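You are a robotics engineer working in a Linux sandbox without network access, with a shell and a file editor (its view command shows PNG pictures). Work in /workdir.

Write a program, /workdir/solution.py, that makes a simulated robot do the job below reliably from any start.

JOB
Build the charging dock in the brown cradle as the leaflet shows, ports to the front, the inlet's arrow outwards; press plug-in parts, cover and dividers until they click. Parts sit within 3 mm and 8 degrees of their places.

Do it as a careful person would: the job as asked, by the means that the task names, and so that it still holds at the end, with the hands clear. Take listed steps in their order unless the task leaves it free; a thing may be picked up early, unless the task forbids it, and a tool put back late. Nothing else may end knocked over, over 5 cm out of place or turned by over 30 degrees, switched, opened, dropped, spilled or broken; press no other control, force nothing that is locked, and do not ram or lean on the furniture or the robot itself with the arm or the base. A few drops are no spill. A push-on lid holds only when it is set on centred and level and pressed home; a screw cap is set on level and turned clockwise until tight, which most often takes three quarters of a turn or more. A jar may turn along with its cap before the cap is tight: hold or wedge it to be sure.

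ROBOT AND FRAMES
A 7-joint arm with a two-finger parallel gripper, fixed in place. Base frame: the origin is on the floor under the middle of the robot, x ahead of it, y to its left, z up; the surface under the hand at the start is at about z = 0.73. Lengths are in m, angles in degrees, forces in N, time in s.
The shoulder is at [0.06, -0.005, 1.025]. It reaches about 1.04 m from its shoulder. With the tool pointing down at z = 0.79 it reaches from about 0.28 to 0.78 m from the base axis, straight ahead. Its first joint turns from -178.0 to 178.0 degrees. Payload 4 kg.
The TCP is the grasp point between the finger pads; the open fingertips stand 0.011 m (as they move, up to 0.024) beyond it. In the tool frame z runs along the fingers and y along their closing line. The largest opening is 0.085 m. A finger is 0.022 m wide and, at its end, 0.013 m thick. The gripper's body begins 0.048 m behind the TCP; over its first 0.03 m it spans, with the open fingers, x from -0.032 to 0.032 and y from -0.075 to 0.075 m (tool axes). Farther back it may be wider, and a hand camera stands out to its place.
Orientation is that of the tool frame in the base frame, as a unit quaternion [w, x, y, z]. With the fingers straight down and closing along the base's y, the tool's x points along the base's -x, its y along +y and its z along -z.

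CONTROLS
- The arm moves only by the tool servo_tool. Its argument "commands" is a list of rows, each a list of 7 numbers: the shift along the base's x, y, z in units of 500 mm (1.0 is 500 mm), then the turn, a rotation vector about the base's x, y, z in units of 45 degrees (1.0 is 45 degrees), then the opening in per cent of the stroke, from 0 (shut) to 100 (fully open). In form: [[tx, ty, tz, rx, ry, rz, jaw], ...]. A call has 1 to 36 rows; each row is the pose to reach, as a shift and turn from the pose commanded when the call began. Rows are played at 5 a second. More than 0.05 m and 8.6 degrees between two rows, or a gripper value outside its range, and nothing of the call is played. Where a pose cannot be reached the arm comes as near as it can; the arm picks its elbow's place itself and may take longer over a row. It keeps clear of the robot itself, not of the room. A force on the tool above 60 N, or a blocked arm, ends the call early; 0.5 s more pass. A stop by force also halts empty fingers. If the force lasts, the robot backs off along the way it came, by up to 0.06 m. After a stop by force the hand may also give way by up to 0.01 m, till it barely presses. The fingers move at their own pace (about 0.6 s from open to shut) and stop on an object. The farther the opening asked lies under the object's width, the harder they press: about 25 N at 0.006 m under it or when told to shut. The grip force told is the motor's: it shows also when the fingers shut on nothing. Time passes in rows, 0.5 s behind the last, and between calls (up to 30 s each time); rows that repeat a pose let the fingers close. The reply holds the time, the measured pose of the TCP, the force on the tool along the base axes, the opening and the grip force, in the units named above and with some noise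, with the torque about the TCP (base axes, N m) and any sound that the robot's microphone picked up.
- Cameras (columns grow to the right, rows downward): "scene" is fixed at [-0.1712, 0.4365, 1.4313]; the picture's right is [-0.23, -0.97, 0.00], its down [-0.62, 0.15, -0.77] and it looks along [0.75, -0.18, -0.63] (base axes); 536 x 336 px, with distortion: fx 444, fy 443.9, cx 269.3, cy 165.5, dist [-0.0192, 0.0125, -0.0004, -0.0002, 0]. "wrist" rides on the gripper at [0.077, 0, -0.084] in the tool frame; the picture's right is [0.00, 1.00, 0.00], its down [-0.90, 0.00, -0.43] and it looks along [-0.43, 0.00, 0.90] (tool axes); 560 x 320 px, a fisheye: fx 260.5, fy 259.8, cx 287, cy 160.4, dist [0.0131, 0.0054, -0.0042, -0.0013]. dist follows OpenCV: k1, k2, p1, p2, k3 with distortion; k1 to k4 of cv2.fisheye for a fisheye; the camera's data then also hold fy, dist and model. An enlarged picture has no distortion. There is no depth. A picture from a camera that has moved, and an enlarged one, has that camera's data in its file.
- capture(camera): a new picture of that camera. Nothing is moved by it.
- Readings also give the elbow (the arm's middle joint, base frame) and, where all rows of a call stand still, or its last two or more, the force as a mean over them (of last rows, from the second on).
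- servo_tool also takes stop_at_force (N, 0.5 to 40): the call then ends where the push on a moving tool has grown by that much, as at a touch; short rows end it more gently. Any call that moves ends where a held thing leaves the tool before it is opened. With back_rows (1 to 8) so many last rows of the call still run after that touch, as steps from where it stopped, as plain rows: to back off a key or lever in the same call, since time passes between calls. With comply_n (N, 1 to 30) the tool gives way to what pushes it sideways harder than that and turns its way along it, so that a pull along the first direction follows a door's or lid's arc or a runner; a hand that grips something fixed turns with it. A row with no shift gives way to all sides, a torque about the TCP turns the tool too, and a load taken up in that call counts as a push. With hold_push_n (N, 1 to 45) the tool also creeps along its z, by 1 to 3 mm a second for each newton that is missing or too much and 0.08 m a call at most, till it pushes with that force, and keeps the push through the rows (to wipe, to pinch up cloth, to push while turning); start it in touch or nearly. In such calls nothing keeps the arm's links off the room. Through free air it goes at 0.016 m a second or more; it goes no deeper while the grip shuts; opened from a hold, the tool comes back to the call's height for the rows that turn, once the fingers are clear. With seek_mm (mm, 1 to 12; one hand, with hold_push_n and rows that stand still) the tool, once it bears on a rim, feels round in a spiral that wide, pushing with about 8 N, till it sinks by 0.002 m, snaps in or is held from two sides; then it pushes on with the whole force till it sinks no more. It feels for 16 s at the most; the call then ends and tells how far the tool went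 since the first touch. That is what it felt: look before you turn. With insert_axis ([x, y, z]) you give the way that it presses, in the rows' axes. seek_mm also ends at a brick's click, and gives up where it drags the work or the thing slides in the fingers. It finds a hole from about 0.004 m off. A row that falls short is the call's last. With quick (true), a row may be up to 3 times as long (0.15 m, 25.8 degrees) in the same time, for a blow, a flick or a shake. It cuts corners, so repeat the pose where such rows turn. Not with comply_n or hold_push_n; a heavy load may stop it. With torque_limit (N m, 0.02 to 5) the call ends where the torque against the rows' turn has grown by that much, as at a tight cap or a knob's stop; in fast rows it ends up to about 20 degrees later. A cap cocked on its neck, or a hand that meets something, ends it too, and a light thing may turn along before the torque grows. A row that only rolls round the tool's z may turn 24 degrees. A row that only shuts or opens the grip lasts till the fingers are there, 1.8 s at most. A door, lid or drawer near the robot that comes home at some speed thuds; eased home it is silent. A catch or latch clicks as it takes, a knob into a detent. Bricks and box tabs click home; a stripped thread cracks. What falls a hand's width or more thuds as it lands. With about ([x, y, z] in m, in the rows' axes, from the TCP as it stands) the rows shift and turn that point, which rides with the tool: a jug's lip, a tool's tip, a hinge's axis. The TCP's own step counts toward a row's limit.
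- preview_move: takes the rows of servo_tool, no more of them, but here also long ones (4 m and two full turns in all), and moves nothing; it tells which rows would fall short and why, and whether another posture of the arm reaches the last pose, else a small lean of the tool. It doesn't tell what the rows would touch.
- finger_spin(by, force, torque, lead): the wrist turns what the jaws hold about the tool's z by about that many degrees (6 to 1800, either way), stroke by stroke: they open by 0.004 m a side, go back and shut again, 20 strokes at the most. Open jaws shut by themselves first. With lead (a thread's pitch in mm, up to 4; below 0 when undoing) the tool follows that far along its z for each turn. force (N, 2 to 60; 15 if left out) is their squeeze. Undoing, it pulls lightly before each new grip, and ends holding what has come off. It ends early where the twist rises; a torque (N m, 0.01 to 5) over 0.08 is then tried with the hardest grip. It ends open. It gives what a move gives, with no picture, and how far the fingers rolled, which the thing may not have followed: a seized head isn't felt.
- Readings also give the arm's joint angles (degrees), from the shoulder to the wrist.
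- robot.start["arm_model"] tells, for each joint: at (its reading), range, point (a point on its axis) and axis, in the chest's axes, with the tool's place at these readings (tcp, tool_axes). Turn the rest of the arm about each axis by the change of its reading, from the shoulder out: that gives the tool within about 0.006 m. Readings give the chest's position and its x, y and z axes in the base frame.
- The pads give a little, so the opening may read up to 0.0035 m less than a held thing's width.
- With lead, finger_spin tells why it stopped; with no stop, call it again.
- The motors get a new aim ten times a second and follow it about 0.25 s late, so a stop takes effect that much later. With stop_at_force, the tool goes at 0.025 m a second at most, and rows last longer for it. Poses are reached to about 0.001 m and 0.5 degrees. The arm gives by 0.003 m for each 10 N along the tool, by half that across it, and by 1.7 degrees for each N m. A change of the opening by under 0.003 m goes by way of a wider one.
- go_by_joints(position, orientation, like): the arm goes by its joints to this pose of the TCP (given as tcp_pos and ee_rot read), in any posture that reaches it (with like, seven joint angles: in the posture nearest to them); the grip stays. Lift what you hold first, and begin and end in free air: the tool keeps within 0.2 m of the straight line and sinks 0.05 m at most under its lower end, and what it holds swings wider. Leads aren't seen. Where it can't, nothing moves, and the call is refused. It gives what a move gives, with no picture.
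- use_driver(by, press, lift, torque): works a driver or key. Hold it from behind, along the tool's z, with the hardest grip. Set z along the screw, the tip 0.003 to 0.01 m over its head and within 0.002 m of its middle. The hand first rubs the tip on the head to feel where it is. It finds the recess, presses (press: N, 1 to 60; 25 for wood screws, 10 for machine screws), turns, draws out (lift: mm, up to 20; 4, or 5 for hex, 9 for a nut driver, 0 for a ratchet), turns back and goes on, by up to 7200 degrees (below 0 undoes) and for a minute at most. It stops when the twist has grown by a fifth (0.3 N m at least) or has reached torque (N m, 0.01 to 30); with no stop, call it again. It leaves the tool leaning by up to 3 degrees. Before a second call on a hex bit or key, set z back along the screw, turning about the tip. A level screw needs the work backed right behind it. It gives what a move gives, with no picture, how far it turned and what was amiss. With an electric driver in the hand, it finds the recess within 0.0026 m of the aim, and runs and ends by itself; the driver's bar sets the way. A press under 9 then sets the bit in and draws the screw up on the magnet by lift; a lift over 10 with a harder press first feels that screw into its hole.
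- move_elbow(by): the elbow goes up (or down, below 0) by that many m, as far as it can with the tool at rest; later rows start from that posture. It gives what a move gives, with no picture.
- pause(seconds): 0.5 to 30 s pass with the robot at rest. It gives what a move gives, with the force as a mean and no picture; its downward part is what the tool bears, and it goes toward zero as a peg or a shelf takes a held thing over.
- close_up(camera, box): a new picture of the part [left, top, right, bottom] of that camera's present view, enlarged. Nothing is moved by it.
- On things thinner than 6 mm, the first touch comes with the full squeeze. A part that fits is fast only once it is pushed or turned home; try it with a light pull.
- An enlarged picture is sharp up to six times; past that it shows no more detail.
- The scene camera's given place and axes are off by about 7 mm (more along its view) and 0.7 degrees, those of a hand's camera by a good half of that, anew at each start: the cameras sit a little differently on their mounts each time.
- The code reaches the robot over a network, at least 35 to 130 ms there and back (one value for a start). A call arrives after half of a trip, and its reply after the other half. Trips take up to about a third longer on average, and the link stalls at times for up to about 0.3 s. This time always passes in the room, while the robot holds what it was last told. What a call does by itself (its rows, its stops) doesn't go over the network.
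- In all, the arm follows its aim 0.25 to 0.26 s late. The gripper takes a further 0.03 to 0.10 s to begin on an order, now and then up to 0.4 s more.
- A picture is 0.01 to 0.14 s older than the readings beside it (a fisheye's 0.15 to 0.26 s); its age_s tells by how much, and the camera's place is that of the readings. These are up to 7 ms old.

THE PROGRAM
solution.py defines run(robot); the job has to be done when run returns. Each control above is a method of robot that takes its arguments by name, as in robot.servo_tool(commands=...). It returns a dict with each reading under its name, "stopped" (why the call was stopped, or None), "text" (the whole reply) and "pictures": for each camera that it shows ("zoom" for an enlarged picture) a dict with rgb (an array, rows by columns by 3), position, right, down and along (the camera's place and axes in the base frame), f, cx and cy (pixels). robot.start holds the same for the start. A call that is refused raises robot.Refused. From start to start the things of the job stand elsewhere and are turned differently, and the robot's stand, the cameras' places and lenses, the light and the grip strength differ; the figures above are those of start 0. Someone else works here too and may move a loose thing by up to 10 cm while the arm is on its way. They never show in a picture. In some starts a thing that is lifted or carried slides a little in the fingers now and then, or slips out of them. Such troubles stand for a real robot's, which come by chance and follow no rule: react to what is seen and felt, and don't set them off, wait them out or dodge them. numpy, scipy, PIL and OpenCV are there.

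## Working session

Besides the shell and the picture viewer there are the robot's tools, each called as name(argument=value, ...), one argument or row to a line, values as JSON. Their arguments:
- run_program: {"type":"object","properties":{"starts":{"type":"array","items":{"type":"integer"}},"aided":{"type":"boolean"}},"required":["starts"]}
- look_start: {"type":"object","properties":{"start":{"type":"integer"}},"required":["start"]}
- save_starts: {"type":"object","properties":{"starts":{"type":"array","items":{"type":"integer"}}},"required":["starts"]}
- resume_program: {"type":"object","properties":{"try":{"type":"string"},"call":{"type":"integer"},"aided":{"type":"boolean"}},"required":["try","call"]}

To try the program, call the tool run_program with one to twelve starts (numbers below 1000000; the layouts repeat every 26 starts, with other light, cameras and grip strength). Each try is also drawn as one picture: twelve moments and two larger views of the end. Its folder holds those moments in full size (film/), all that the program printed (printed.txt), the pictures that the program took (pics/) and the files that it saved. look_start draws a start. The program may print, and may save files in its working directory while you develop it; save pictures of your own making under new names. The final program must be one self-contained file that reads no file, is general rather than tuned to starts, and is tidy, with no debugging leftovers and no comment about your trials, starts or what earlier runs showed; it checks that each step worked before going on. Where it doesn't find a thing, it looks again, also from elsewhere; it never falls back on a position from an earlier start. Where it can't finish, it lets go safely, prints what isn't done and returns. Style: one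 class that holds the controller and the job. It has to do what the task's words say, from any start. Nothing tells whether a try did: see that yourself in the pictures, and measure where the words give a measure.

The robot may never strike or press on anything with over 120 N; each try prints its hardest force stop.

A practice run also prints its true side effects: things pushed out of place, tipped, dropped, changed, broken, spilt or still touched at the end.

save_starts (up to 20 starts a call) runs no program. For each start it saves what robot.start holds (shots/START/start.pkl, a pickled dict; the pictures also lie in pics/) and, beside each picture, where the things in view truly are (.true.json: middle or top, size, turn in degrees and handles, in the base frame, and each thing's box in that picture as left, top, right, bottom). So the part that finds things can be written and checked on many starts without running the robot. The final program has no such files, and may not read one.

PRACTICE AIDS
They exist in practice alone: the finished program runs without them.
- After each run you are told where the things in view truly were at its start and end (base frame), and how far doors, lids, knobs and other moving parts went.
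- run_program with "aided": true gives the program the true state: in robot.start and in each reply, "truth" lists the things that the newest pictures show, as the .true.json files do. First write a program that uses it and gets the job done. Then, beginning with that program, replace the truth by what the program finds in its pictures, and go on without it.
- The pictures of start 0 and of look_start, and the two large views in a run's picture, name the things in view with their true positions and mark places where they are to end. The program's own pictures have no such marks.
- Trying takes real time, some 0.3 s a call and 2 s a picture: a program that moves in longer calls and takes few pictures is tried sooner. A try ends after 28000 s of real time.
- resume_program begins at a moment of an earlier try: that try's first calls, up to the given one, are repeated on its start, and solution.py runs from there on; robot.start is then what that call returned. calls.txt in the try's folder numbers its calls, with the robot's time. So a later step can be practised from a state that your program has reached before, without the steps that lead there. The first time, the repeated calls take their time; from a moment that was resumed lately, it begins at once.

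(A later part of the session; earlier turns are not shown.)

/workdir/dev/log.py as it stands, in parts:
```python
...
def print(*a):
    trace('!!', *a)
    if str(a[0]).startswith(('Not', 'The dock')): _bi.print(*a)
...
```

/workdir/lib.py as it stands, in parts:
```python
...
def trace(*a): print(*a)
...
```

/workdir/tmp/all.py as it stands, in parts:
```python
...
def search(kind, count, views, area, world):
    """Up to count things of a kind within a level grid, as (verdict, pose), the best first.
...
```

```bash
cd /workdir; cat dev/log.py; cat brief.py; cat vt.py; cat t40.py; ls runs | tail -12; ls runs/024_start17
```

```text
import pickle, time, re as _re, traceback as _tb, builtins as _bi
np.set_printoptions(suppress=True, linewidth=200, precision=2)
_LOG, _VIEWS, _T0, _B, _STATES = [], [], time.time(), [], {}
_TRACE = open('trace.txt', 'w')
_NAMES = {'dock case':'case','main board':'board','mains inlet':'inlet','insulating wall':'wall','small fan':'fan','fuse carrier':'fuse','heat sink':'sink','blue port module':'blue','orange port module':'orange','dock cover':'cover','teal divider':'divider'}
def trace(*a):
    _bi.print('%4.0f' % (_B[0].reply['t'] if _B else 0), *a, file=_TRACE, flush=True)
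def print(*a):
    trace('!!', *a)
    if str(a[0]).startswith(('Not', 'The dock')): _bi.print(*a)
def differ(A, B, frame=None, at=(0, 0, 0)):
    R = (A if frame is None else frame)[:3, :3]
    d = R.T @ (apply(B, at) - apply(A, at)); r = R.T @ rotation_vector(B[:3, :3] @ A[:3, :3].T)
    return '(%.1f %.1f %.1f | %.1f %.1f %.1f)' % (*d, *r)
def true_slide(kind, T, tool):
    c = apply(T, SHAPES[kind].middle)
    xs = [x for x in _WRAP.truth or () if _NAMES.get(x['name']) == kind]
    if not xs: return None
    x = min(xs, key=lambda x: np.linalg.norm(np.array(x['centre']) * 1000 - c)); e = tool[:3, :3].T @ (np.array(x['centre']) * 1000 - c)
    if np.linalg.norm(e) > 30: return None
    return '%s tilt %d%s' % (e.round(1), x['tilt'], ' SLID' if np.linalg.norm(e) > 1.8 or abs(x['tilt'] - tilt_of(T)) > 3.5 else '')
_snap = DockBuilder.snap
_make_view = make_view
def make_view(rgb, *a, **k):
    v = _make_view(rgb, *a, **k); v.hand = a[5] if len(a) > 5 else NO_BOXES
    return v
def _flush():
    if _VIEWS: _LOG[-1]['items'] = getattr(_VIEWS.pop(), 'items', None)
def _snap2(self, point, size):
    _flush()
    v = _snap(self, point, size)
    _LOG.append(dict(png=cv2.imencode('.jpg', v.rgb, [cv2.IMWRITE_JPEG_QUALITY, 95, cv2.IMWRITE_JPEG_SAMPLING_FACTOR, cv2.IMWRITE_JPEG_SAMPLING_FACTOR_444])[1], tool=v.tool, mount=self.mount, f=v.f, middle=v.middle, distance=v.distance, hand=v.hand,
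                     width=self.width, point=point, size=size, joints=self.joints, t=self.reply['t'], truth=_WRAP.truth, call=_WRAP.n, state=_state(self),
                     things=[(t.kind, t.pose, bool(t.seat)) for t in self.things], held=self.held and (self.held.kind, self.held.in_hand)))
    v.number = len(_LOG) - 1; _VIEWS.append(v)
    return v
DockBuilder.snap = _snap2
_fit_part = DockBuilder.fit_part
def _fit_part2(self, step):
    n = [step is s for s in STEPS].index(True)
    trace('=== step', n, step.kind, 'call', _WRAP.n, 'real %.0f' % (time.time() - _T0))
    _STATES[_WRAP.n] = _state(self)
    if _LOG: _save()
    return _fit_part(self, step)
DockBuilder.fit_part = _fit_part2
def _save(**k):
    _flush()
    pickle.dump(dict(views=_LOG, states=_STATES, **k), open('log.pkl', 'wb'))
class _Wrap:
    """Counts calls and writes those in contact to the trace."""
    def __init__(s, robot): s.r = robot; s.start = robot.start; s.Refused = robot.Refused; s.n = 0; s.truth = None; s.texts = open('texts.txt', 'w')
    def __getattr__(s, name):
        def call(**k):
            r = getattr(s.r, name)(**k)
            s.n += 1
            s.truth = r.get('truth', s.truth)
            _bi.print('#%d' % s.n, name, {a: (len(b), np.round(np.multiply(b[-1], (500, 500, 500, 45, 45, 45, .85)), 1).tolist()) if a == 'commands' else b for a, b in k.items() if a not in ('box',)}, '\n', r.get('text'), file=s.texts, flush=True)
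            goal = getattr(_B[0], 'goal', None) if _B else None
            heard = _re.findall('heard: (.*)', r.get('text', ''))
            if 'tcp_pos' in r and name != 'close_up' and (r.get('stopped') or heard or 'short' in r['text'] or 'seek_mm' in k):
                d = goal is not None and (1000 * np.array(r['tcp_pos']) - goal[:3, 3]).round(1)
                why = (r.get('stopped') or '').split(': ', 1)[-1]
                trace('  #%d' % s.n, name[:5], *['%s%s' % (a[:4], b) for a, b in k.items() if a in ('stop_at_force', 'hold_push_n', 'seek_mm')], 'at', d, 'F %.0f' % np.linalg.norm(r['ft_force']), 'w %.1f' % (1000 * r['width']), 'touch' if 'as much as' in why else why[:70], *heard, 'SHORT' * ('short' in r['text']))
            return r
        return call
def _state(b):
    return pickle.dumps({k: v for k, v in dict(vars(b), held=b.held and [t is b.held for t in b.things].index(True), things=[dict(vars(t), shape=None, seat=t.seat and 1 + [t.seat is s for s in STEPS].index(True)) for t in b.things]).items() if k not in ('robot', 'reply', 'lens') and not callable(v)})
def _begin(robot):
    global _WRAP
    _WRAP = _Wrap(robot)
    if 'wrist' not in robot.start.get('pictures', {}):
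        _WRAP.start = dict(_START, **{k: v for k, v in robot.start.items() if k != 'pictures'}, pictures=robot.capture(camera='wrist')['pictures'])
    b = DockBuilder(_WRAP); _B.append(b)
    if 'STATE' in globals():
        import base64
        d = pickle.loads(base64.b64decode(STATE)); keep = {k: getattr(b, k) for k in ('tool', 'aim', 'joints', 'width')}
        blank = vars(b.things[0]); vars(b).update(d); vars(b).update(keep)
        b.things = [Record(**{**blank, **t, 'shape': SHAPES[t['kind']], 'seat': t['seat'] and STEPS[t['seat'] - 1]}) for t in d['things']]
        b.held = None if d['held'] is None else b.things[d['held']]
    return b
def run(robot):
    b = _begin(robot)
    try:
        if 'STATE' in globals():
            b.find_workplace = lambda: None
            _fit = b.fit_part
            b.fit_part = lambda step: None if any(t.seat is step for t in b.things) else _fit(step)
        b.build()
    except Exception:
        trace(_tb.format_exc()); _bi.print(_tb.format_exc()[-300:])
    import resource; trace('end real %.0f cpu %.0f MB %d' % (time.time() - _T0, time.process_time(), resource.getrusage(resource.RUSAGE_SELF).ru_maxrss // 1024))
    _save()
_START = {'arm_model': {'point': [[0.06, 0.0, -0.1284], [0.0598, -0.0054, 0.0], [0.1688, -0.0162, 0.1797], [0.2749, -0.0156, 0.3615], [0.4333, 0.1108, 0.3122], [0.5153, 0.1725, 0.2862], [0.5152, 0.1727, 0.1187]], 'range': [[-175.0, 175.0], [-126.0, 126.0], [-175.0, 175.0], [2.0, 145.0], [-175.0, 175.0], [-117.0, 117.0], [-175.0, 175.0]]}, 'chest position': [0.0001, 0.0002, 1.0247]}
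import sys,re
run=sys.argv[1]; t0=float(sys.argv[2]); t1=float(sys.argv[3]) if len(sys.argv)>3 else 1e9
for l in open(f'runs/{run}/trace.txt'):
    try: t=float(l.split()[0])
    except: print(l[:200],end=''); continue
    if not t0<=t<=t1 or re.search(r' (slide|refit|tray 0\.|hover|calibrated)',l) and not re.search(r'SLID|verdict 0\.[0-5]',l): continue
    l=re.sub(r'; the commanded pose.*|the arm was stopped on its way: | real \d+| off \(.*| margins|  #| servo| at| F \d(?= )','',l.rstrip()).replace('is not where it was; looking round.','gone')
    print(re.sub(' +',' ',l)[:130])
# views by time: vt.py cols scale RUN:t,t,t ... (the last view up to each time)
from lib import *
ims=[]
for a in sys.argv[3:]:
    run,nums=a.split(':'); run=run if '_' in run else os.environ.get('B','024')+'_start'+run; d=load_log(run); ts=np.array([l['t'] for l in d.views.L])
    for t in map(float,nums.split(',')):
        n=int(np.searchsorted(ts,t+0.6)-1); v=d.views[n]; nxt=d.views.L[min(n+1,len(ts)-1)]
        items=[(SHAPES[k],T) for k,T in v.log.get('items') or []]
        if not items: items=[(SHAPES[k],T) for k,T,s in nxt['things'] if T is not None and k not in('leaflet','cradle') and np.linalg.norm(apply(T,SHAPES[k].middle)-v.log['point'])<45]
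        if os.environ.get('PLAIN'): items=[]
        ims.append(cv2.resize(draw(v,items,run.split('start')[1]+':%d t%d'%(n,t)),(512,512)))
mont(ims,'tmp/a.png',int(sys.argv[1]),float(sys.argv[2]))
from lib import *
def chain(b,th,label):
    step=[x for x in STEPS if x.kind==th.kind and not any(t.seat is x for t in b.things)][0]; Bi=inverse(b.bench); out=[]
    th.failed=[]
    for k in range(5):
        t0=time.time(); m=b.next_move(th,b.places_for([step],th.kind,th.kind in EITHER_WAY))
        if m is None:
            s=b.plan_raking(th); out.append('None; rake %s'%(s and (apply(Bi,s[0][:3,3]).round(),apply(Bi,s[1][:3,3]).round(),s[0][:3,2].round(2)),))
            if s: th.pose=shifted(th.pose,s[1][:3,3]-s[0][:3,3]); th.laid=False; continue
            break
        out.append('%s%s c%.1f w%.0f t%.0f/%.0f m%s %.0fs'%('rough '*m.rough,m.place.seat and m.place.seat.host,m.cost,m.width,*(180-tilt_of(T@m.grip) for T in (th.pose,m.place.pose)),np.array(m.margins),time.time()-t0))
        th.pose=m.place.pose; th.laid=m.place.seat is None
        if m.place.seat is step: break
    print(label,' > '.join(out),flush=True)
def state(run,n):
    s=int(run.split('start')[1]); l=load_log(run).views.L[n]; return restore(l['state'],s),l
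if __name__=='__main__':
  for run,n,kind in (('023_start7',76,'fuse'),('023_start10',94,'blue')):
    b,l=state(run,n)
    th=min([t for t in b.loose(kind) if t.pose is not None],key=lambda t:np.linalg.norm(apply(t.pose,t.shape.middle)-l['point']))
    chain(b,th,run+kind)
  rng=np.random.default_rng(0)
  for run,n,kind in (('023_start11',200,'divider'),('023_start9',30,'wall'),('023_start7',30,'wall'),('023_start4',190,'divider')):
    for k in range(4):
        b,l=state(run,n); th=b.loose(kind)[0]; b.held=None
        while True:
            x,y=rng.uniform(-300,250),rng.uniform(-200,40); z=14*(abs(x+110)<145 and abs(y+125)<30)
            th.pose=b.bench@flat(x,y,z,rng.uniform(0,360))@resting(th.shape,FACES_DOWN[3+k%2])
            if gap(placed(th.shape.boxes,shifted(th.pose,(0,0,1))),b.obstacles(th))>0.5: break
        chain(b,th,'%s %s %.0f %.0f %.0f:'%(run[4:],kind,x,y,z))
023_start8
023_start9
024_start1
024_start10
024_start14
024_start15
024_start16
024_start17
024_start18
024_start19
024_start4
024_start9
calls.txt
film
film.png
log.pkl
pics
printed.txt
solution.py
texts.txt
trace.txt
```

```bash
cd /workdir; python3 brief.py 024_start1 150 420 | cut -c1-220 | head -90; grep -h -o "heard:.*" runs/02[34]*/texts.txt | sort | uniq -c
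```

```text
 159 inspect case 0.85 lead 0.14
 159 plan case > cradle cost 12.0 w 53.4 [6. 6.] tilts 45 45
 184 gripped case width 57.8 for 53.4
 188 !! Trouble: the fingers did not close well on the case
 188 === step 0 case call 91
 207 inspect case 0.85 lead 0.13
 207 plan case > cradle cost 12.2 w 53.4 [6. 6.] tilts 45 45
 221 gripped case width 58.2 for 53.4
 225 !! Trouble: the fingers did not close well on the case
 225 === step 0 case call 112
 240 inspect case 0.86 lead 0.12
 240 plan case > cradle cost 16.0 w 53.4 [6. 6.] tilts 45 45
 265 gripped case width 57.9 for 53.4
 269 !! Trouble: the fingers did not close well on the case
 269 === step 0 case call 135
 288 inspect case 0.86 lead 0.14
 288 plan case > cradle cost 16.2 w 53.4 [6. 6.] tilts 45 45
 302 gripped case width 57.6 for 53.4
 306 !! Trouble: the fingers did not close well on the case
 306 === step 0 case call 156
 320 inspect case 0.86 lead 0.13
 320 plan case > cradle cost 20.0 w 53.4 [6. 6.] tilts 45 45
 345 gripped case width 57.9 for 53.4
 348 !! Trouble: the fingers did not close well on the case
 348 === step 0 case call 178
 368 inspect case 0.86 lead 0.13
 368 plan case > cradle cost 20.2 w 53.4 [6. 6.] tilts 45 45
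 383 gripped case width 57.9 for 53.4
 387 !! Trouble: the fingers did not close well on the case
 387 === step 0 case call 199
 402 inspect case 0.87 lead 0.14
 402 plan case > cradle cost 24.0 w 53.4 [6. 6.] tilts 45 45
      1 heard: pop
      1 heard: pop, pop
    173 heard: snap
      6 heard: thud
      1 heard: thud, thud, thud
```

```bash
cd /workdir; python3 brief.py 024_start1 400 480 | cut -c1-220 | head -20; grep -h "plan case" runs/02[34]*/trace.txt | cut -c1-100; grep -h "gripped case" runs/02[234]*/trace.txt | cut -c1-100; grep -n -B3 -A12 "heard: pop" runs/024_start15/texts.txt | cut -c1-250 | head -60; grep -n "pop" runs/024*/trace.txt
```

```text
 402 inspect case 0.87 lead 0.14
 402 plan case > cradle cost 24.0 w 53.4 [6. 6.] tilts 45 45
 428 gripped case width 53.2 for 53.4
 439 227 stop4 [ 0.3 -1.3 6.5] w 53.2 touch
 441 228 stop7 [-0.3 -0.7 5.6] w 53.2 touch
 442 229 stop7 [-1. -0.7 1.5] w 53.2 touch
 444 put case (1.2 -0.5 1.4 | -0.1 -0.1 0.4)
 449 after case (0.3 -0.0 -0.0 | -0.0 0.0 0.4) 0.73 0.84 lead 0.12 view 39
 449 === step 1 board call 234
 469 inspect board 0.90 lead 0.90
 469 plan board > case cost 4.9 w 20.5 [6. 3.] tilts 0 0
 256 plan case > cradle  cost 2.6 w 53.4 margins [6. 6.] tilts 0 0
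 664 plan case > cradle  cost 5.3 w 53.4 margins [6. 6.] tilts 30 30
 195 plan case > cradle  cost 3.6 w 53.4 margins [6. 6.] tilts 15 15
 226 plan case > cradle  cost 2.6 w 53.4 margins [6. 6.] tilts 0 0
 110 plan case > cradle  cost 4.1 w 53.4 margins [6. 6.] tilts 15 15
 154 plan case > cradle  cost 2.6 w 53.4 margins [6. 6.] tilts 0 0
 157 plan case > cradle  cost 5.7 w 53.4 margins [3. 6.] tilts 15 15
 455 plan case > cradle  cost 2.9 w 53.4 margins [6. 6.] tilts 0 0
 500 plan case > cradle  cost 2.6 w 53.4 margins [6. 6.] tilts 0 0
 159 plan case > cradle  cost 12.0 w 53.4 margins [6. 6.] tilts 45 45
 207 plan case > cradle  cost 12.2 w 53.4 margins [6. 6.] tilts 45 45
 240 plan case > cradle  cost 16.0 w 53.4 margins [6. 6.] tilts 45 45
 288 plan case > cradle  cost 16.2 w 53.4 margins [6. 6.] tilts 45 45
 320 plan case > cradle  cost 20.0 w 53.4 margins [6. 6.] tilts 45 45
 368 plan case > cradle  cost 20.2 w 53.4 margins [6. 6.] tilts 45 45
 402 plan case > cradle  cost 24.0 w 53.4 margins [6. 6.] tilts 45 45
 237 plan case > cradle  cost 2.7 w 53.4 margins [6. 6.] tilts 0 0
 278 plan case > cradle  cost 2.6 w 53.4 margins [6. 6.] tilts 0 0
 153 plan case > cradle  cost 2.7 w 53.4 margins [6. 6.] tilts 0 0
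 272 plan case > cradle  cost 2.7 w 53.4 margins [6. 6.] tilts 0 0
 230 plan case > cradle  cost 3.7 w 53.4 margins [6. 6.] tilts 0 0
1232 plan case > cradle  cost 3.9 w 53.4 margins [6. 6.] tilts 9 0
 100 plan case > cradle  cost 2.7 w 53.4 margins [6. 6.] tilts 0 0
 213 plan case > cradle  cost 3.4 w 53.4 margins [6. 6.] tilts 0 0
 157 plan case > cradle  cost 2.7 w 53.4 margins [6. 6.] tilts 0 0
 201 plan case > cradle  cost 2.7 w 53.4 margins [6. 6.] tilts 0 0
 537 plan case > cradle  cost 3.0 w 53.4 margins [6. 6.] tilts 0 0
 264 gripped case width 53.2 for 53.4 off (0.5 -0.4 -0.1 | -0.4 0.3 0.1)
 275 gripped case width 53.8 for 53.4 off (-0.9 -0.3 -0.1 | 0.1 0.1 0.3)
 678 gripped case width 53.1 for 53.4 off (0.4 -0.6 -0.7 | 0.0 0.2 -0.2)
 214 gripped case width 53.7 for 53.4 off (-0.1 0.2 -0.2 | -0.0 0.1 0.4)
 238 gripped case width 53.6 for 53.4 off (-0.2 0.1 -0.2 | -0.3 0.2 -0.3)
 130 gripped case width 53.2 for 53.4 off (0.2 -0.1 -0.5 | -0.0 -0.0 0.1)
 172 gripped case width 53.6 for 53.4 off (-0.2 0.3 0.1 | -0.2 -0.4 -0.3)
 179 gripped case width 53.7 for 53.4 off (-0.0 -1.0 -1.0 | -0.2 -0.0 0.4)
 474 gripped case width 53.1 for 53.4 off (-0.3 0.2 -0.0 | -0.2 -0.3 -0.2)
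 522 gripped case width 53.1 for 53.4 off (0.9 -0.3 -0.6 | 0.1 0.1 0.1)
 184 gripped case width 57.8 for 53.4 off (0.3 -0.1 0.2 | 0.1 -0.0 0.0)
 221 gripped case width 58.2 for 53.4 off (-0.2 -0.1 -0.3 | 0.1 0.2 0.1)
 265 gripped case width 57.9 for 53.4 off (-0.5 -0.5 -0.5 | 0.2 -0.0 -0.1)
 302 gripped case width 57.6 for 53.4 off (-0.2 -0.2 -0.6 | -0.1 0.2 0.0)
 345 gripped case width 57.9 for 53.4 off (0.1 -0.1 0.0 | -0.0 -0.1 0.2)
 383 gripped case width 57.9 for 53.4 off (0.1 0.1 0.9 | 0.2 0.2 0.2)
 428 gripped case width 53.2 for 53.4 off (1.2 0.3 -1.8 | -0.0 0.1 -0.1)
 248 gripped case width 53.3 for 53.4 off (-0.5 -0.4 -0.4 | -0.1 0.1 0.3)
 302 gripped case width 53.6 for 53.4 off (-0.1 0.2 -0.5 | -0.1 0.1 -0.1)
 166 gripped case width 53.3 for 53.4 off (0.8 -0.1 -0.3 | -0.2 0.1 -0.3)
 286 gripped case width 53.4 for 53.4 off (-0.5 0.7 -1.2 | 0.1 -0.1 0.1)
 251 gripped case width 53.2 for 53.4 off (-0.1 0.4 -0.7 | 0.3 -0.0 0.0)
1245 gripped case width 53.8 for 53.4 off (-0.1 0.5 0.4 | -0.0 0.0 0.0)
 112 gripped case width 53.4 for 53.4 off (-0.3 -0.6 -0.7 | -0.4 -0.2 -0.4)
 227 gripped case width 53.5 for 53.4 off (-0.9 0.6 -0.8 | 0.1 0.1 0.4)
 178 gripped case width 53.4 for 53.4 off (-0.2 -0.5 0.3 | 0.3 -0.2 -0.4)
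 215 gripped case width 53.4 for 53.4 off (0.0 -0.1 -0.1 | -0.2 0.3 -0.3)
 557 gripped case width 53.2 for 53.4 off (0.5 -0.1 -0.4 | 0.2 -0.3 -0.1)
9530-joints allow a turn about the tool's z of: [220.0, -150.0]
9531-chest position: [0.0, 0.0002, 1.0248]
9532-chest axes: [[1.0, 0.0, 0.0], [0.0, 1.0, 0.0], [0.0, 0.0, 1.0]]
9533:heard: pop, pop
9534-#873 servo_tool {'commands': (5, [-0.1, 0.3, 28.0, 0.0, 0.0, 0.0, 17.1])} 
9535- t: 1683.4
9536-tcp_pos: [0.7304, 0.1587, 0.8561]
9537-ee_rot: [0.005, 0.925, 0.38, 0.0]
9538-ft_force: [0.6, -0.4, -0.6]
9539-moment: [0.0, 0.02, 0.01]
9540-width: 0.017
9541-gripper_force: 0.1
9542-joint angles: [13.6, 63.7, 0.4, 34.6, 0.2, 81.5, 31.3]
9543-elbow: [0.4277, 0.0865, 1.2138]
9544-joints allow a turn about the tool's z of: [220.0, -150.0]
9545-chest position: [0.0, 0.0002, 1.0248]
runs/024_start15/trace.txt:278:1681   #872 servo at False F 0 w 17.0  pop, pop 
runs/024_start17/trace.txt:151: 813   #430 servo at [ 3.   0.7 -1.3] F 12 w 13.9  pop 
```

```bash
cd /workdir; sed -n 262,292p runs/024_start15/trace.txt | cut -c1-200; sed -n 128,175p runs/024_start17/trace.txt | cut -c1-200; sed -n 9490,9533p runs/024_start15/texts.txt | grep -E "^#|tcp|ft_|width|grip" | cut -c1-200
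```

```text
1605 refit cover (-0.1 0.4 0.0 | -0.0 -0.0 0.0) 0.79
1605 slide None view 150
1607   #833 servo stop4 at [-0.8  0.2  0.5] F 1 w 4.9 touch snap 
1610 put divider (-0.7 -0.3 0.5 | 0.1 -0.0 -0.2)
1615 after divider (-0.3 -0.2 -0.0 | -0.0 0.0 -0.0) 0.84 0.86 lead 0.00 view 151
1615 === step 17 divider call 838 real 3038
1627 inspect divider 0.85 lead -0.00
1627 plan divider > cover  cost 1.7 w 5.0 margins [6. 6.] tilts 0 0
1638 hover divider verdict 0.88 change (-0.7 -0.3 0.0 | 0.1 0.6 -0.0) view 154
1644 gripped divider width 5.1 for 5.0 off (0.3 -0.3 0.4 | 0.3 -0.2 0.0)
1654 refit cover (-0.5 -0.9 0.0 | -0.0 0.0 -0.1) 0.76
1654 slide [ 0.6  0.1 -0. ] tilt 0 view 155
1657   #865 servo stop4 at [ 0.4 -0.3  0.4] F 1 w 5.1 touch 
1659   #866 servo stop10 at [ 0.4 -0.2  0.4] F 1 w 5.1 touch 
1668   #871 servo hold16 seek4 at [-1.   0.5 -2.2] F 2 w 5.1 it sank and bears again, or is held from two sides; the commanded pose snap 
1681 put divider (-0.5 -0.5 -2.3 | -0.2 -0.5 -0.5)
1681   #872 servo at False F 0 w 17.0  pop, pop 
1686 after divider (-0.6 -0.3 0.0 | -0.0 0.0 -0.2) 0.78 0.86 lead 0.00 view 156
1689 !! The dock is built.
1689 end real 3163 cpu 385 MB 228
 653 after blue (-0.0 0.5 0.0 | 0.0 -0.0 -0.5) 0.87 0.88 lead -0.00 view 65
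 653 === step 9 orange call 355 real 1447
 667 inspect orange 0.94 lead 0.08
 667 plan orange > board  cost 3.6 w 14.0 margins [6. 3.] tilts 1 0
 678 hover orange verdict 0.91 change (0.3 0.2 0.0 | 0.1 -0.4 0.0) view 68
 684 gripped orange width 14.1 for 14.0 off (-0.7 -0.2 0.2 | -0.2 0.2 -0.1)
 694 !! The orange has slipped out.
 694 !! Trouble: the orange is no longer in the hand
 694 === step 9 orange call 375 real 1494
 695   #377 go_by at False F 0 w 0.1 the held thing left the tool; the commanded pose is now the measured o 
 698 !! Looking from elsewhere: the arm was stopped on its way: the held thing left the tool; the commanded pose is now the measured one
 705 inspect orange 0.72 lead 0.03
 723 inspect orange 0.86 lead 0.04
 738 inspect orange 0.82 lead -0.05
 760 inspect orange 0.87 lead 0.02
 770 inspect orange 0.82 lead 0.07
 770 plan orange > board  cost 7.1 w 14.0 margins [6.  1.7] tilts 23 15
 782 hover orange verdict 0.77 change (-0.2 0.3 -0.2 | -0.3 -0.2 0.4) view 76
 788 gripped orange width 13.9 for 14.0 off (0.7 -0.1 -0.6 | -0.2 0.2 -0.1)
 800 refit board (-0.3 0.6 -0.0 | 0.0 0.0 0.4) 0.85
 800 slide [ 1.9 -0.2 -5.8] tilt 178 SLID view 77
 803   #425 servo stop4 at [ 1.2 -0.  -0.1] F 1 w 13.9 touch 
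 806   #426 servo stop10 at [ 1.2  0.3 -0.2] F 2 w 13.9 touch 
 813   #430 servo at [ 3.   0.7 -1.3] F 12 w 13.9  pop 
 814   #431 servo hold16 seek4 at [ 0.8 -1.3 -1.3] F 10 w 13.9  
 835 refit board (-0.7 0.5 -0.0 | 0.0 0.0 0.0) 0.67
 835 slide [ 2.2  0.3 -6. ] tilt 178 SLID view 78
 838   #437 servo stop4 at [-0.5  0.8 -0.9] F 1 w 13.9 touch snap 
 840 put orange (-0.9 -0.5 -0.9 | -0.0 0.1 -0.0)
 845 after orange (-0.6 0.5 0.0 | -0.0 0.0 0.1) 0.79 0.79 lead 0.00 view 79
 845 === step 10 blue call 442 real 1753
 858 inspect blue 0.92 lead 0.24
 858 plan blue > tray  cost 13.5 w 18.0 margins [6. 6.] tilts 75 15
 884 hover blue verdict 0.92 change (0.1 -0.1 0.5 | -0.7 0.0 0.0) view 82
 890 gripped blue width 18.0 for 18.0 off (0.1 0.4 0.1 | 0.1 -0.1 0.0)
 914 refit tray (-0.2 -0.5 0.0 | -0.0 0.0 -0.1) 0.86
 914 slide [ 0.4 -0.1 -0.1] tilt 0 view 83
 918   #472 servo stop3 at [0.1 0.5 0.1] F 1 w 18.0 touch 
 920 put blue (-0.4 0.3 0.1 | 0.2 -0.2 -0.2)
 936 inspect blue 0.78 lead 0.10
 936 plan blue > board  cost 2.3 w 14.0 margins [6. 6.] tilts 1 0
 945 hover blue verdict 0.91 change (0.5 0.1 -0.2 | -1.0 0.9 1.2) view 86
 951 gripped blue width 14.1 for 14.0 off (-0.5 0.5 0.2 | 0.0 0.2 0.1)
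 959 refit board (0.5 -0.6 -0.0 | 0.0 -0.0 -0.0) 0.76
 959 slide [-0.4 -0.1 -0.1] tilt 1 view 87
 962   #499 servo stop4 at [-0.5 -0.2  4. ] F 1 w 14.1 touch 
 964   #500 servo stop10 at [ 0.6  0.1 -0.5] F 1 w 14.1 touch snap 
 967 put blue (-0.2 0.7 -0.5 | 0.1 0.1 -0.3)
tcp_pos: [0.7327, 0.1572, 0.8291]
ft_force: [-0.5, 0.5, 10.1]
width: 0.0051
gripper_force: 18.6
#871 servo_tool {'commands': (3, [0.0, 0.0, 0.0, 0.0, 0.0, 0.0, 0.0]), 'hold_push_n': 16, 'seek_mm': 4, 'insert_axis': [0, 0, -1]} 
tcp_pos: [0.73, 0.1572, 0.829]
ft_force: [1.7, -0.4, 0.8]
width: 0.0051
gripper_force: 18.7
#872 servo_tool {'commands': (1, [0.0, 0.0, 0.0, 0.0, 0.0, 0.0, 17.1])} 
tcp_pos: [0.7299, 0.1572, 0.8288]
ft_force: [0.2, 0.0, 0.0]
width: 0.017
gripper_force: 0.0
```

```bash
cd /workdir; awk '/^#865 /,/^#874 /' runs/024_start15/texts.txt | grep -E "^#|tcp|ft_|heard|moment|stopped|^ t:|sank" | cut -c1-230; cat runs/024_start15/printed.txt; tail -3 runs/024_start15/calls.txt; ls runs/024_start15/film
```

```text
#865 servo_tool {'commands': (11, [0.0, 0.0, -14.8, 0.0, 0.0, 0.0, 0.0]), 'stop_at_force': 4} 
 t: 1659.4
tcp_pos: [0.7314, 0.1564, 0.8316]
ft_force: [-0.1, 0.6, 1.1]
moment: [0.03, 0.05, 0.01]
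stopped in row 10: the force on the tool changed by as much as was asked; the commanded pose now lies on the row's line, as far along as the tool got
#866 servo_tool {'commands': (6, [0.0, 0.0, -7.9, 0.0, 0.0, 0.0, 0.0]), 'stop_at_force': 10} 
 t: 1661.6
tcp_pos: [0.7314, 0.1565, 0.8316]
ft_force: [-0.9, -0.3, 0.4]
moment: [0.01, 0.03, -0.01]
stopped in row 6: the force on the tool changed by as much as was asked; the commanded pose now lies on the row's line, as far along as the tool got
#867 servo_tool {'commands': (8, [0.0, 0.0, -10.0, 0.0, 0.0, 0.0, 0.0]), 'stop_at_force': 16} 
 t: 1663.8
tcp_pos: [0.7318, 0.1565, 0.8313]
ft_force: [-4.1, -1.1, 14.4]
moment: [-0.07, 0.29, 0.03]
#868 servo_tool {'commands': (2, [0.0, 0.0, 0.0, 0.0, 0.0, 0.0, 0.0])} 
 t: 1664.8
tcp_pos: [0.7319, 0.1565, 0.8313]
ft_force: [-4.2, -0.7, 14.2]
moment: [-0.08, 0.2, 0.0]
#869 servo_tool {'commands': (9, [0.0, 0.0, -12.5, 0.0, 0.0, 0.0, 0.0]), 'stop_at_force': 24} 
 t: 1667.1
tcp_pos: [0.7331, 0.157, 0.829]
ft_force: [-7.3, -0.5, 23.4]
moment: [0.07, 0.21, -0.03]
#870 servo_tool {'commands': (4, [0.0, 0.0, 10.2, 0.0, 0.0, 0.0, 0.0])} 
 t: 1668.5
tcp_pos: [0.7327, 0.1572, 0.8291]
ft_force: [-0.5, 0.5, 10.1]
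moment: [0.06, -0.06, -0.04]
#871 servo_tool {'commands': (3, [0.0, 0.0, 0.0, 0.0, 0.0, 0.0, 0.0]), 'hold_push_n': 16, 'seek_mm': 4, 'insert_axis': [0, 0, -1]} 
 t: 1680.8
tcp_pos: [0.73, 0.1572, 0.829]
ft_force: [1.7, -0.4, 0.8]
moment: [-0.03, 0.08, 0.0]
heard: snap
stopped in row 3: it sank and bears again, or is held from two sides; the commanded pose is now the measured one
#872 servo_tool {'commands': (1, [0.0, 0.0, 0.0, 0.0, 0.0, 0.0, 17.1])} 
 t: 1681.7
tcp_pos: [0.7299, 0.1572, 0.8288]
ft_force: [0.2, 0.0, 0.0]
moment: [-0.01, -0.01, -0.05]
heard: pop, pop
#873 servo_tool {'commands': (5, [-0.1, 0.3, 28.0, 0.0, 0.0, 0.0, 17.1])} 
 t: 1683.4
tcp_pos: [0.7304, 0.1587, 0.8561]
ft_force: [0.6, -0.4, -0.6]
moment: [0.0, 0.02, 0.01]
#874 servo_tool {'commands': (3, [0.0, 0.0, 18.0, 0.0, 0.0, 0.0, 17.1])} 
The dock is built.
876 1685.7 s close_up
877 1686.9 s pause
878 1688.8 s go_by_joints
00_0s.png
01_43s.png
02_130s.png
03_188s.png
04_275s.png
05_422s.png
06_585s.png
07_893s.png
08_1048s.png
09_1227s.png
10_1523s.png
11_1689s.png
```

```bash
cd /workdir; python3 vt.py 3 0.9 15:1654,1686 17:770,782,835,845
```

```text
(no output)
```

View /workdir/tmp/a.png

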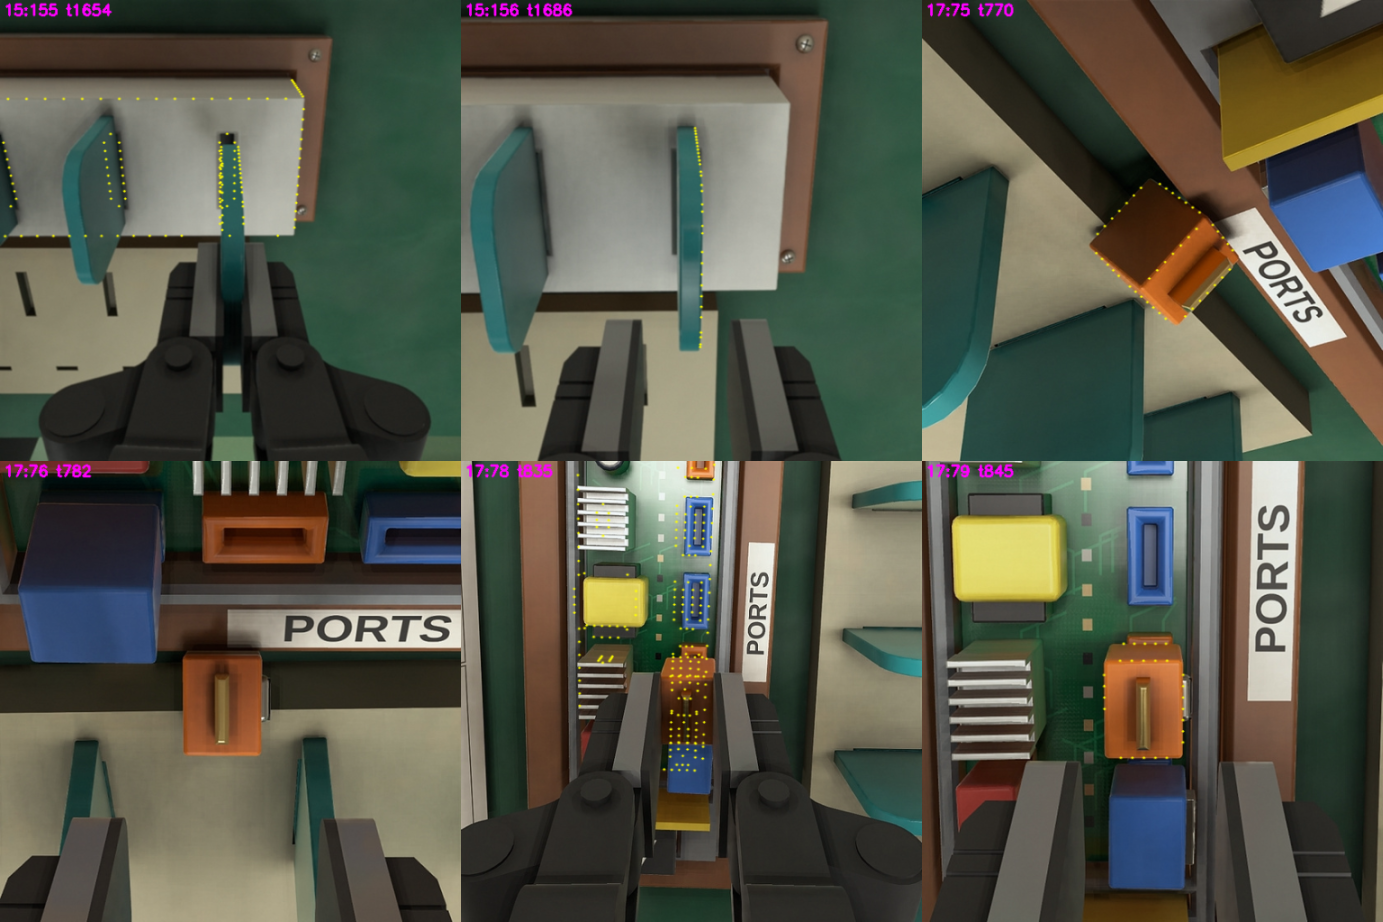

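```bash
cd /workdir; cat > t46.py <<'E'
import glob,re,collections
out=collections.defaultdict(list)
for f in sorted(glob.glob('runs/02[234]*/trace.txt')):
    kind=None; seq=[]
    for l in open(f):
        m=re.search(r'plan (\w+) > (\w+)',l)
        if m: kind,host=m.groups(); seq=[]; tl=l.split('tilts')[1].split()[1]
        if re.search(r' refit ',l): seq=[]
        m=re.search(r'#\d+ servo (\S*).*at \[(.*)\] F (\d+)',l)
        if m and kind and host not in('None','tray'):
            seq.append('%s@%s'%(m.group(1),','.join(m.group(2).split())))
            if 'snap' in l: out[kind].append((len(seq),f[5:-10],tl,' '.join(seq))); seq=[]
for k,v in out.items():
    print(k,collections.Counter(x[3].split()[-1].split('@')[0] for x in v))
    for x in v:
        if x[3].split()[-1].split('@')[0] not in('stop4','stop10'): print('   ',x)
E
python3 t46.py
```

```text
sink Counter({'stop4': 32})
fuse Counter({'stop10': 12, 'stop16': 2, 'hold8': 2})
    (3, '022_start12', '0', 'stop4@-0.2,-0.2,4.1 stop10@0.5,0.4,2.3 stop16@1.2,0.4,-0.6')
    (2, '023_start11', '0', 'stop4@0.3,-0.6,7. hold8@0.1,1.9,2.6')
    (3, '023_start6', '15', 'stop4@-0.6,-0.5,4.8 stop10@0.4,0.3,1.8 stop16@0.2,0.9,-0.3')
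    (2, '023_start7', '0', 'stop4@-0.2,0.3,6.8 hold8@-0.5,0.9,2.9')
blue Counter({'stop10': 33, 'stop16': 7, 'hold8': 5})
    (3, '022_start12', '0', 'stop4@0.4,0.1,4.2 stop10@0.5,0.2,2.7 stop16@0.5,0.2,-0.5')
    (3, '022_start12', '0', 'stop4@-0.3,0.1,4.3 stop10@-0.3,-0.,2.8 stop16@0.3,0.5,-0.4')
    (2, '022_start12', '0', 'stop4@0.4,-0.4,4.9 hold8@-2.8,-0.,0.8')
    (2, '023_start10', '0', 'stop4@-0.3,-0.1,6.2 hold8@-0.3,0.3,1.8')
    (3, '023_start13', '0', 'stop4@-0.,0.1,4. stop10@0.8,0.1,1.5 stop16@1.2,1.,-0.7')
    (3, '023_start13', '0', 'stop4@-0.1,0.2,5. stop10@0.4,0.7,5. hold8@-0.1,0.,0.5')
    (2, '023_start4', '0', 'stop4@0.1,-0.5,5.8 hold8@-1.1,0.9,1.7')
    (3, '023_start6', '0', 'stop4@-0.7,0.2,4.3 stop10@0.1,-0.4,1.8 stop16@-0.1,0.,-0.5')
    (3, '024_start15', '0', 'stop4@0.2,0.2,5.5 stop10@-0.1,0.4,4. stop16@1.,0.9,-0.3')
    (2, '024_start16', '0', 'stop4@0.1,-0.3,5.9 hold8@0.5,-0.2,2.5')
    (3, '024_start18', '0', 'stop4@0.4,0.8,4.4 stop10@0.,0.5,2.2 stop16@0.,0.3,-0.4')
    (3, '024_start19', '0', 'stop4@0.4,0.1,4.4 stop10@0.3,0.5,2.3 stop16@0.3,0.5,-0.5')
orange Counter({'stop10': 18, 'stop16': 5, 'hold8': 5, 'stop4': 1})
    (3, '022_start12', '0', 'stop4@0.4,-0.5,4.2 stop10@-0.2,-0.1,1.5 stop16@0.1,0.1,-0.6')
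    (2, '022_start12', '0', 'stop4@-0.,-0.2,5.2 hold8@1.6,-0.5,0.8')
    (2, '023_start10', '0', 'stop4@-0.8,-0.2,5.8 hold8@-0.4,0.5,1.4')
    (3, '023_start6', '0', 'stop4@0.1,0.1,4.5 stop10@0.1,0.6,2. stop16@0.1,0.5,-0.6')
    (3, '023_start7', '0', 'stop4@0.1,-0.1,4.3 stop10@-0.1,-0.4,1.5 stop16@0.8,0.2,-0.4')
    (2, '023_start7', '0', 'stop4@0.7,0.1,5.7 hold8@-0.6,0.3,0.9')
    (2, '023_start8', '0', 'stop4@1.,-0.6,5.5 hold8@-1.1,-2.,0.3')
    (3, '024_start1', '0', 'stop4@0.4,0.2,5.1 stop10@0.,-0.2,3.8 stop16@0.1,-0.,-0.1')
    (2, '024_start14', '0', 'stop4@0.2,-0.6,6.3 hold8@0.5,0.3,2.8')
    (3, '024_start16', '0', 'stop4@-0.3,-0.1,4.4 stop10@0.2,-0.2,2.8 stop16@0.4,-0.2,-0.3')
cover Counter({'stop4': 9, 'stop10': 6})
divider Counter({'stop4': 46, 'hold8': 2, 'hold16': 1})
    (2, '023_start13', '0', 'stop4@-0.2,0.2,6. hold8@0.8,1.,0.9')
    (2, '023_start8', '0', 'stop4@-0.1,-0.3,5.9 hold8@-0.3,-0.7,0.9')
    (3, '024_start15', '0', 'stop4@0.4,-0.3,0.4 stop10@0.4,-0.2,0.4 hold16@-1.,0.5,-2.2')
```

View /workdir/runs/024_start15/film.png

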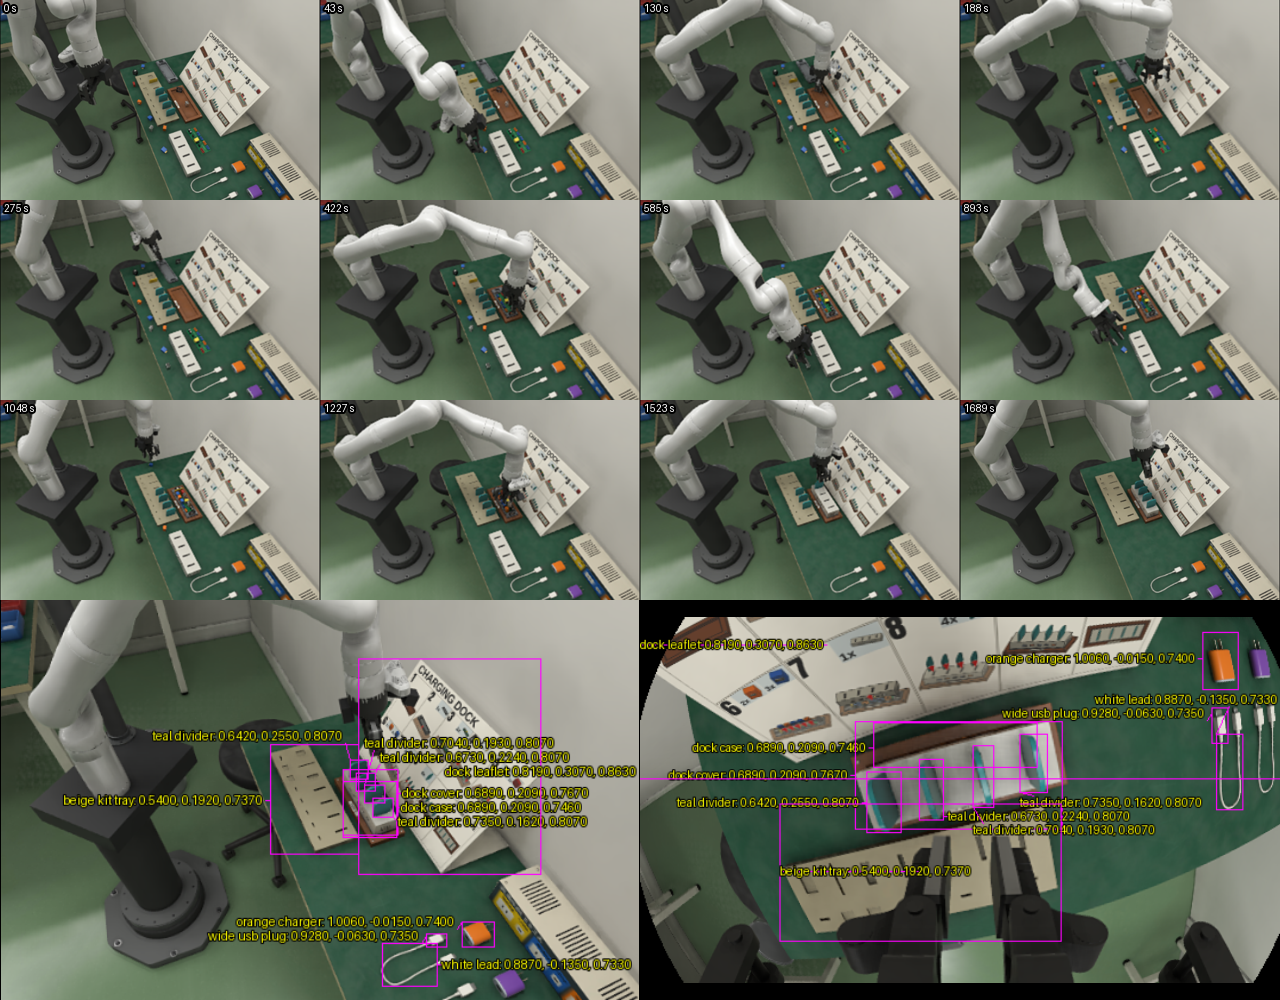

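```bash
cd /workdir; grep -E "^#" runs/024_start15/texts.txt | tail -16 | cut -c1-150; tail -16 runs/024_start15/calls.txt; cat mkresume.py
```

```text
#863 servo_tool {'commands': (2, [-1.1, -0.4, 0.0, -0.0, -0.0, 0.1, 0.0])} 
#864 servo_tool {'commands': (6, [0.0, 0.0, -24.0, -0.0, -0.0, -0.0, 0.0]), 'stop_at_force': 4} 
#865 servo_tool {'commands': (11, [0.0, 0.0, -14.8, 0.0, 0.0, 0.0, 0.0]), 'stop_at_force': 4} 
#866 servo_tool {'commands': (6, [0.0, 0.0, -7.9, 0.0, 0.0, 0.0, 0.0]), 'stop_at_force': 10} 
#867 servo_tool {'commands': (8, [0.0, 0.0, -10.0, 0.0, 0.0, 0.0, 0.0]), 'stop_at_force': 16} 
#868 servo_tool {'commands': (2, [0.0, 0.0, 0.0, 0.0, 0.0, 0.0, 0.0])} 
#869 servo_tool {'commands': (9, [0.0, 0.0, -12.5, 0.0, 0.0, 0.0, 0.0]), 'stop_at_force': 24} 
#870 servo_tool {'commands': (4, [0.0, 0.0, 10.2, 0.0, 0.0, 0.0, 0.0])} 
#871 servo_tool {'commands': (3, [0.0, 0.0, 0.0, 0.0, 0.0, 0.0, 0.0]), 'hold_push_n': 16, 'seek_mm': 4, 'insert_axis': [0, 0, -1]} 
#872 servo_tool {'commands': (1, [0.0, 0.0, 0.0, 0.0, 0.0, 0.0, 17.1])} 
#873 servo_tool {'commands': (5, [-0.1, 0.3, 28.0, 0.0, 0.0, 0.0, 17.1])} 
#874 servo_tool {'commands': (3, [0.0, 0.0, 18.0, 0.0, 0.0, 0.0, 17.1])} 
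#875 pause {'seconds': 0.5} 
#876 close_up {'camera': 'wrist'} 
#877 pause {'seconds': 0.5} 
#878 go_by_joints {'position': [0.6853505028240153, 0.19380655793900795, 0.9617343178175397], 'orientation': [-0.023881924639933362, 0.961804971068895
863 1654.9 s servo_tool
864 1656.7 s servo_tool
865 1659.4 s servo_tool
866 1661.6 s servo_tool
867 1663.8 s servo_tool
868 1664.8 s servo_tool
869 1667.1 s servo_tool
870 1668.5 s servo_tool
871 1680.8 s servo_tool
872 1681.7 s servo_tool
873 1683.4 s servo_tool
874 1684.6 s servo_tool
875 1685.6 s pause
876 1685.7 s close_up
877 1686.9 s pause
878 1688.8 s go_by_joints
import pickle,base64,sys
d=pickle.load(open(f'/workdir/runs/{sys.argv[1]}/log.pkl','rb')); n=int(sys.argv[2])
st=d['states'].get(n) or [v for v in d['views'] if v['call']<=n][-1]['state']
open('/workdir/dev/state.py','w').write('\nSTATE = %r\n'%base64.b64encode(st))
```

```bash
cd /workdir; cat > solution.py <<'E'
import numpy as np, re
def run(robot):
    def say(tag, r):
        print(tag, np.round(1000*np.array(r['tcp_pos']),1), r['ft_force'], 'w', r['width'], (r['stopped'] or '')[:30], re.findall('heard: (.*)', r['text']))
    def go(d, n, jaw=0, **k):
        r = robot.servo_tool(commands=[[*(np.array(d)/500*s).tolist(),0,0,0,jaw] for s in [(i+0.8)/n for i in range(n)]+[1]], **k); say(str(d)+str(k), r); return r
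    def truth():
        r = robot.capture(camera='scene')
        print([(x['name'][5:9], np.round(1000*np.array(x['centre']),1).tolist(), x['tilt']) for x in r['truth'] if x['name'] in ('teal divider','dock cover','dock case')])
    truth()
    for k in range(4): go((0,0,2),2); say('p', robot.pause(seconds=0.5))
    truth()
    go((0,0,-14),11,stop_at_force=4)
    truth()
    say('p', robot.pause(seconds=1))
E
```

```text
(no output)
```

resume_program(
  try="024_start15",
  call=865,
  aided=true,
)

```text
start 15: the program ran to its end; ended at 1669 s after 13 calls; force stops 0; side effects: dock divider is still touched; picture: runs/025_start15/film.png
truly, at the start (base frame, m): dock case middle [0.521, 0.394, 0.738], turned -43.0 degrees; main board middle [0.817, 0.037, 0.739], turned 139.0 degrees; mains inlet middle [0.365, 0.306, 0.743], turned 86.0 degrees; insulating wall middle [0.491, 0.275, 0.751], turned -45.0 degrees; small fan middle [0.641, 0.271, 0.753], turned -83.0 degrees; fuse carrier middle [0.403, 0.219, 0.742], turned 130.0 degrees; heat sink middle [0.603, 0.003, 0.743], turned 84.0 degrees; heat sink middle [0.708, 0.196, 0.751], turned -56.0 degrees; blue port module middle [0.698, -0.07, 0.737], turned -107.0 degrees; orange port module middle [0.485, 0.118, 0.743], turned -4.0 degrees; blue port module middle [0.57, 0.058, 0.737], turned 64.0 degrees; blue port module middle [0.38, 0.371, 0.737], turned -161.0 degrees; orange port module middle [0.66, 0.028, 0.743], turned 103.0 degrees; dock cover middle [0.778, -0.052, 0.748], turned -46.0 degrees; teal divider middle [0.557, 0.209, 0.765], turned -45.0 degrees; teal divider middle [0.59, 0.175, 0.765], turned -45.0 degrees
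truly, at the end (base frame, m): dock case middle [0.689, 0.208, 0.746], turned -45.0 degrees; dock cover middle [0.689, 0.208, 0.77], turned -45.0 degrees; teal divider middle [0.736, 0.161, 0.808], turned -45.0 degrees; teal divider middle [0.674, 0.223, 0.81], turned -45.0 degrees; teal divider middle [0.705, 0.192, 0.809], turned -45.0 degrees; teal divider middle [0.643, 0.254, 0.81], turned -45.0 degrees; dock leaflet middle [0.819, 0.307, 0.863], turned -44.0 degrees; beige kit tray middle [0.54, 0.192, 0.737], turned -45.0 degrees; wide usb plug middle [0.928, -0.063, 0.735], turned -45.0 degrees; orange charger middle [1.006, -0.015, 0.74], turned -45.0 degrees; white lead middle [0.887, -0.135, 0.733]; narrow usb plug middle [0.957, -0.094, 0.735], turned -45.0 degrees; wide usb plug middle [1.002, -0.137, 0.735], turned -45.0 degrees; purple charger middle [1.08, -0.089, 0.74], turned -45.0 degrees; white lead middle [0.961, -0.208, 0.733]
[('case', [689.0, 208.0, 746.0], 0), ('cove', [689.0, 208.0, 770.0], 1), ('divi', [736.0, 161.0, 808.0], 0), ('divi', [674.0, 222.0, 810.0], 1)]
(0, 0, 2){} [731.  157.  834.7] [-0.2, 1.1, 0.5] w 0.0049  []
p [731.1 156.7 834.7] [0.3, 0.8, 0.2] w 0.0049  []
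(0, 0, 2){} [731.1 157.  835.7] [-0.2, -0.8, -1.0] w 0.0049  []
p [731.1 157.  835.7] [1.3, 0.1, 0.5] w 0.0049  []
(0, 0, 2){} [730.5 156.2 838. ] [-0.4, 0.8, 0.5] w 0.0049  []
p [730.5 156.2 837.8] [-0.5, 0.3, 0.4] w 0.0049  []
(0, 0, 2){} [731.4 156.7 840.6] [-0.5, -0.3, 0.9] w 0.0049  []
p [731.5 156.8 840.7] [0.4, 0.2, -0.7] w 0.0049  []
[('case', [689.0, 208.0, 746.0], 0), ('cove', [689.0, 208.0, 770.0], 1), ('divi', [736.0, 161.0, 815.0], 0), ('divi', [674.0, 224.0, 809.0], 1)]
(0, 0, -14){'stop_at_force': 4} [731.8 156.6 833.6] [0.6, 0.1, 2.6] w 0.0049 stopped in row 10: the force o ['snap']
[('case', [689.0, 208.0, 746.0], 0), ('cove', [689.0, 208.0, 770.0], 1), ('divi', [736.0, 161.0, 808.0], 0), ('divi', [674.0, 223.0, 810.0], 1)]
p [731.7 156.6 833.6] [-0.4, -0.7, 1.8] w 0.0049  []
```

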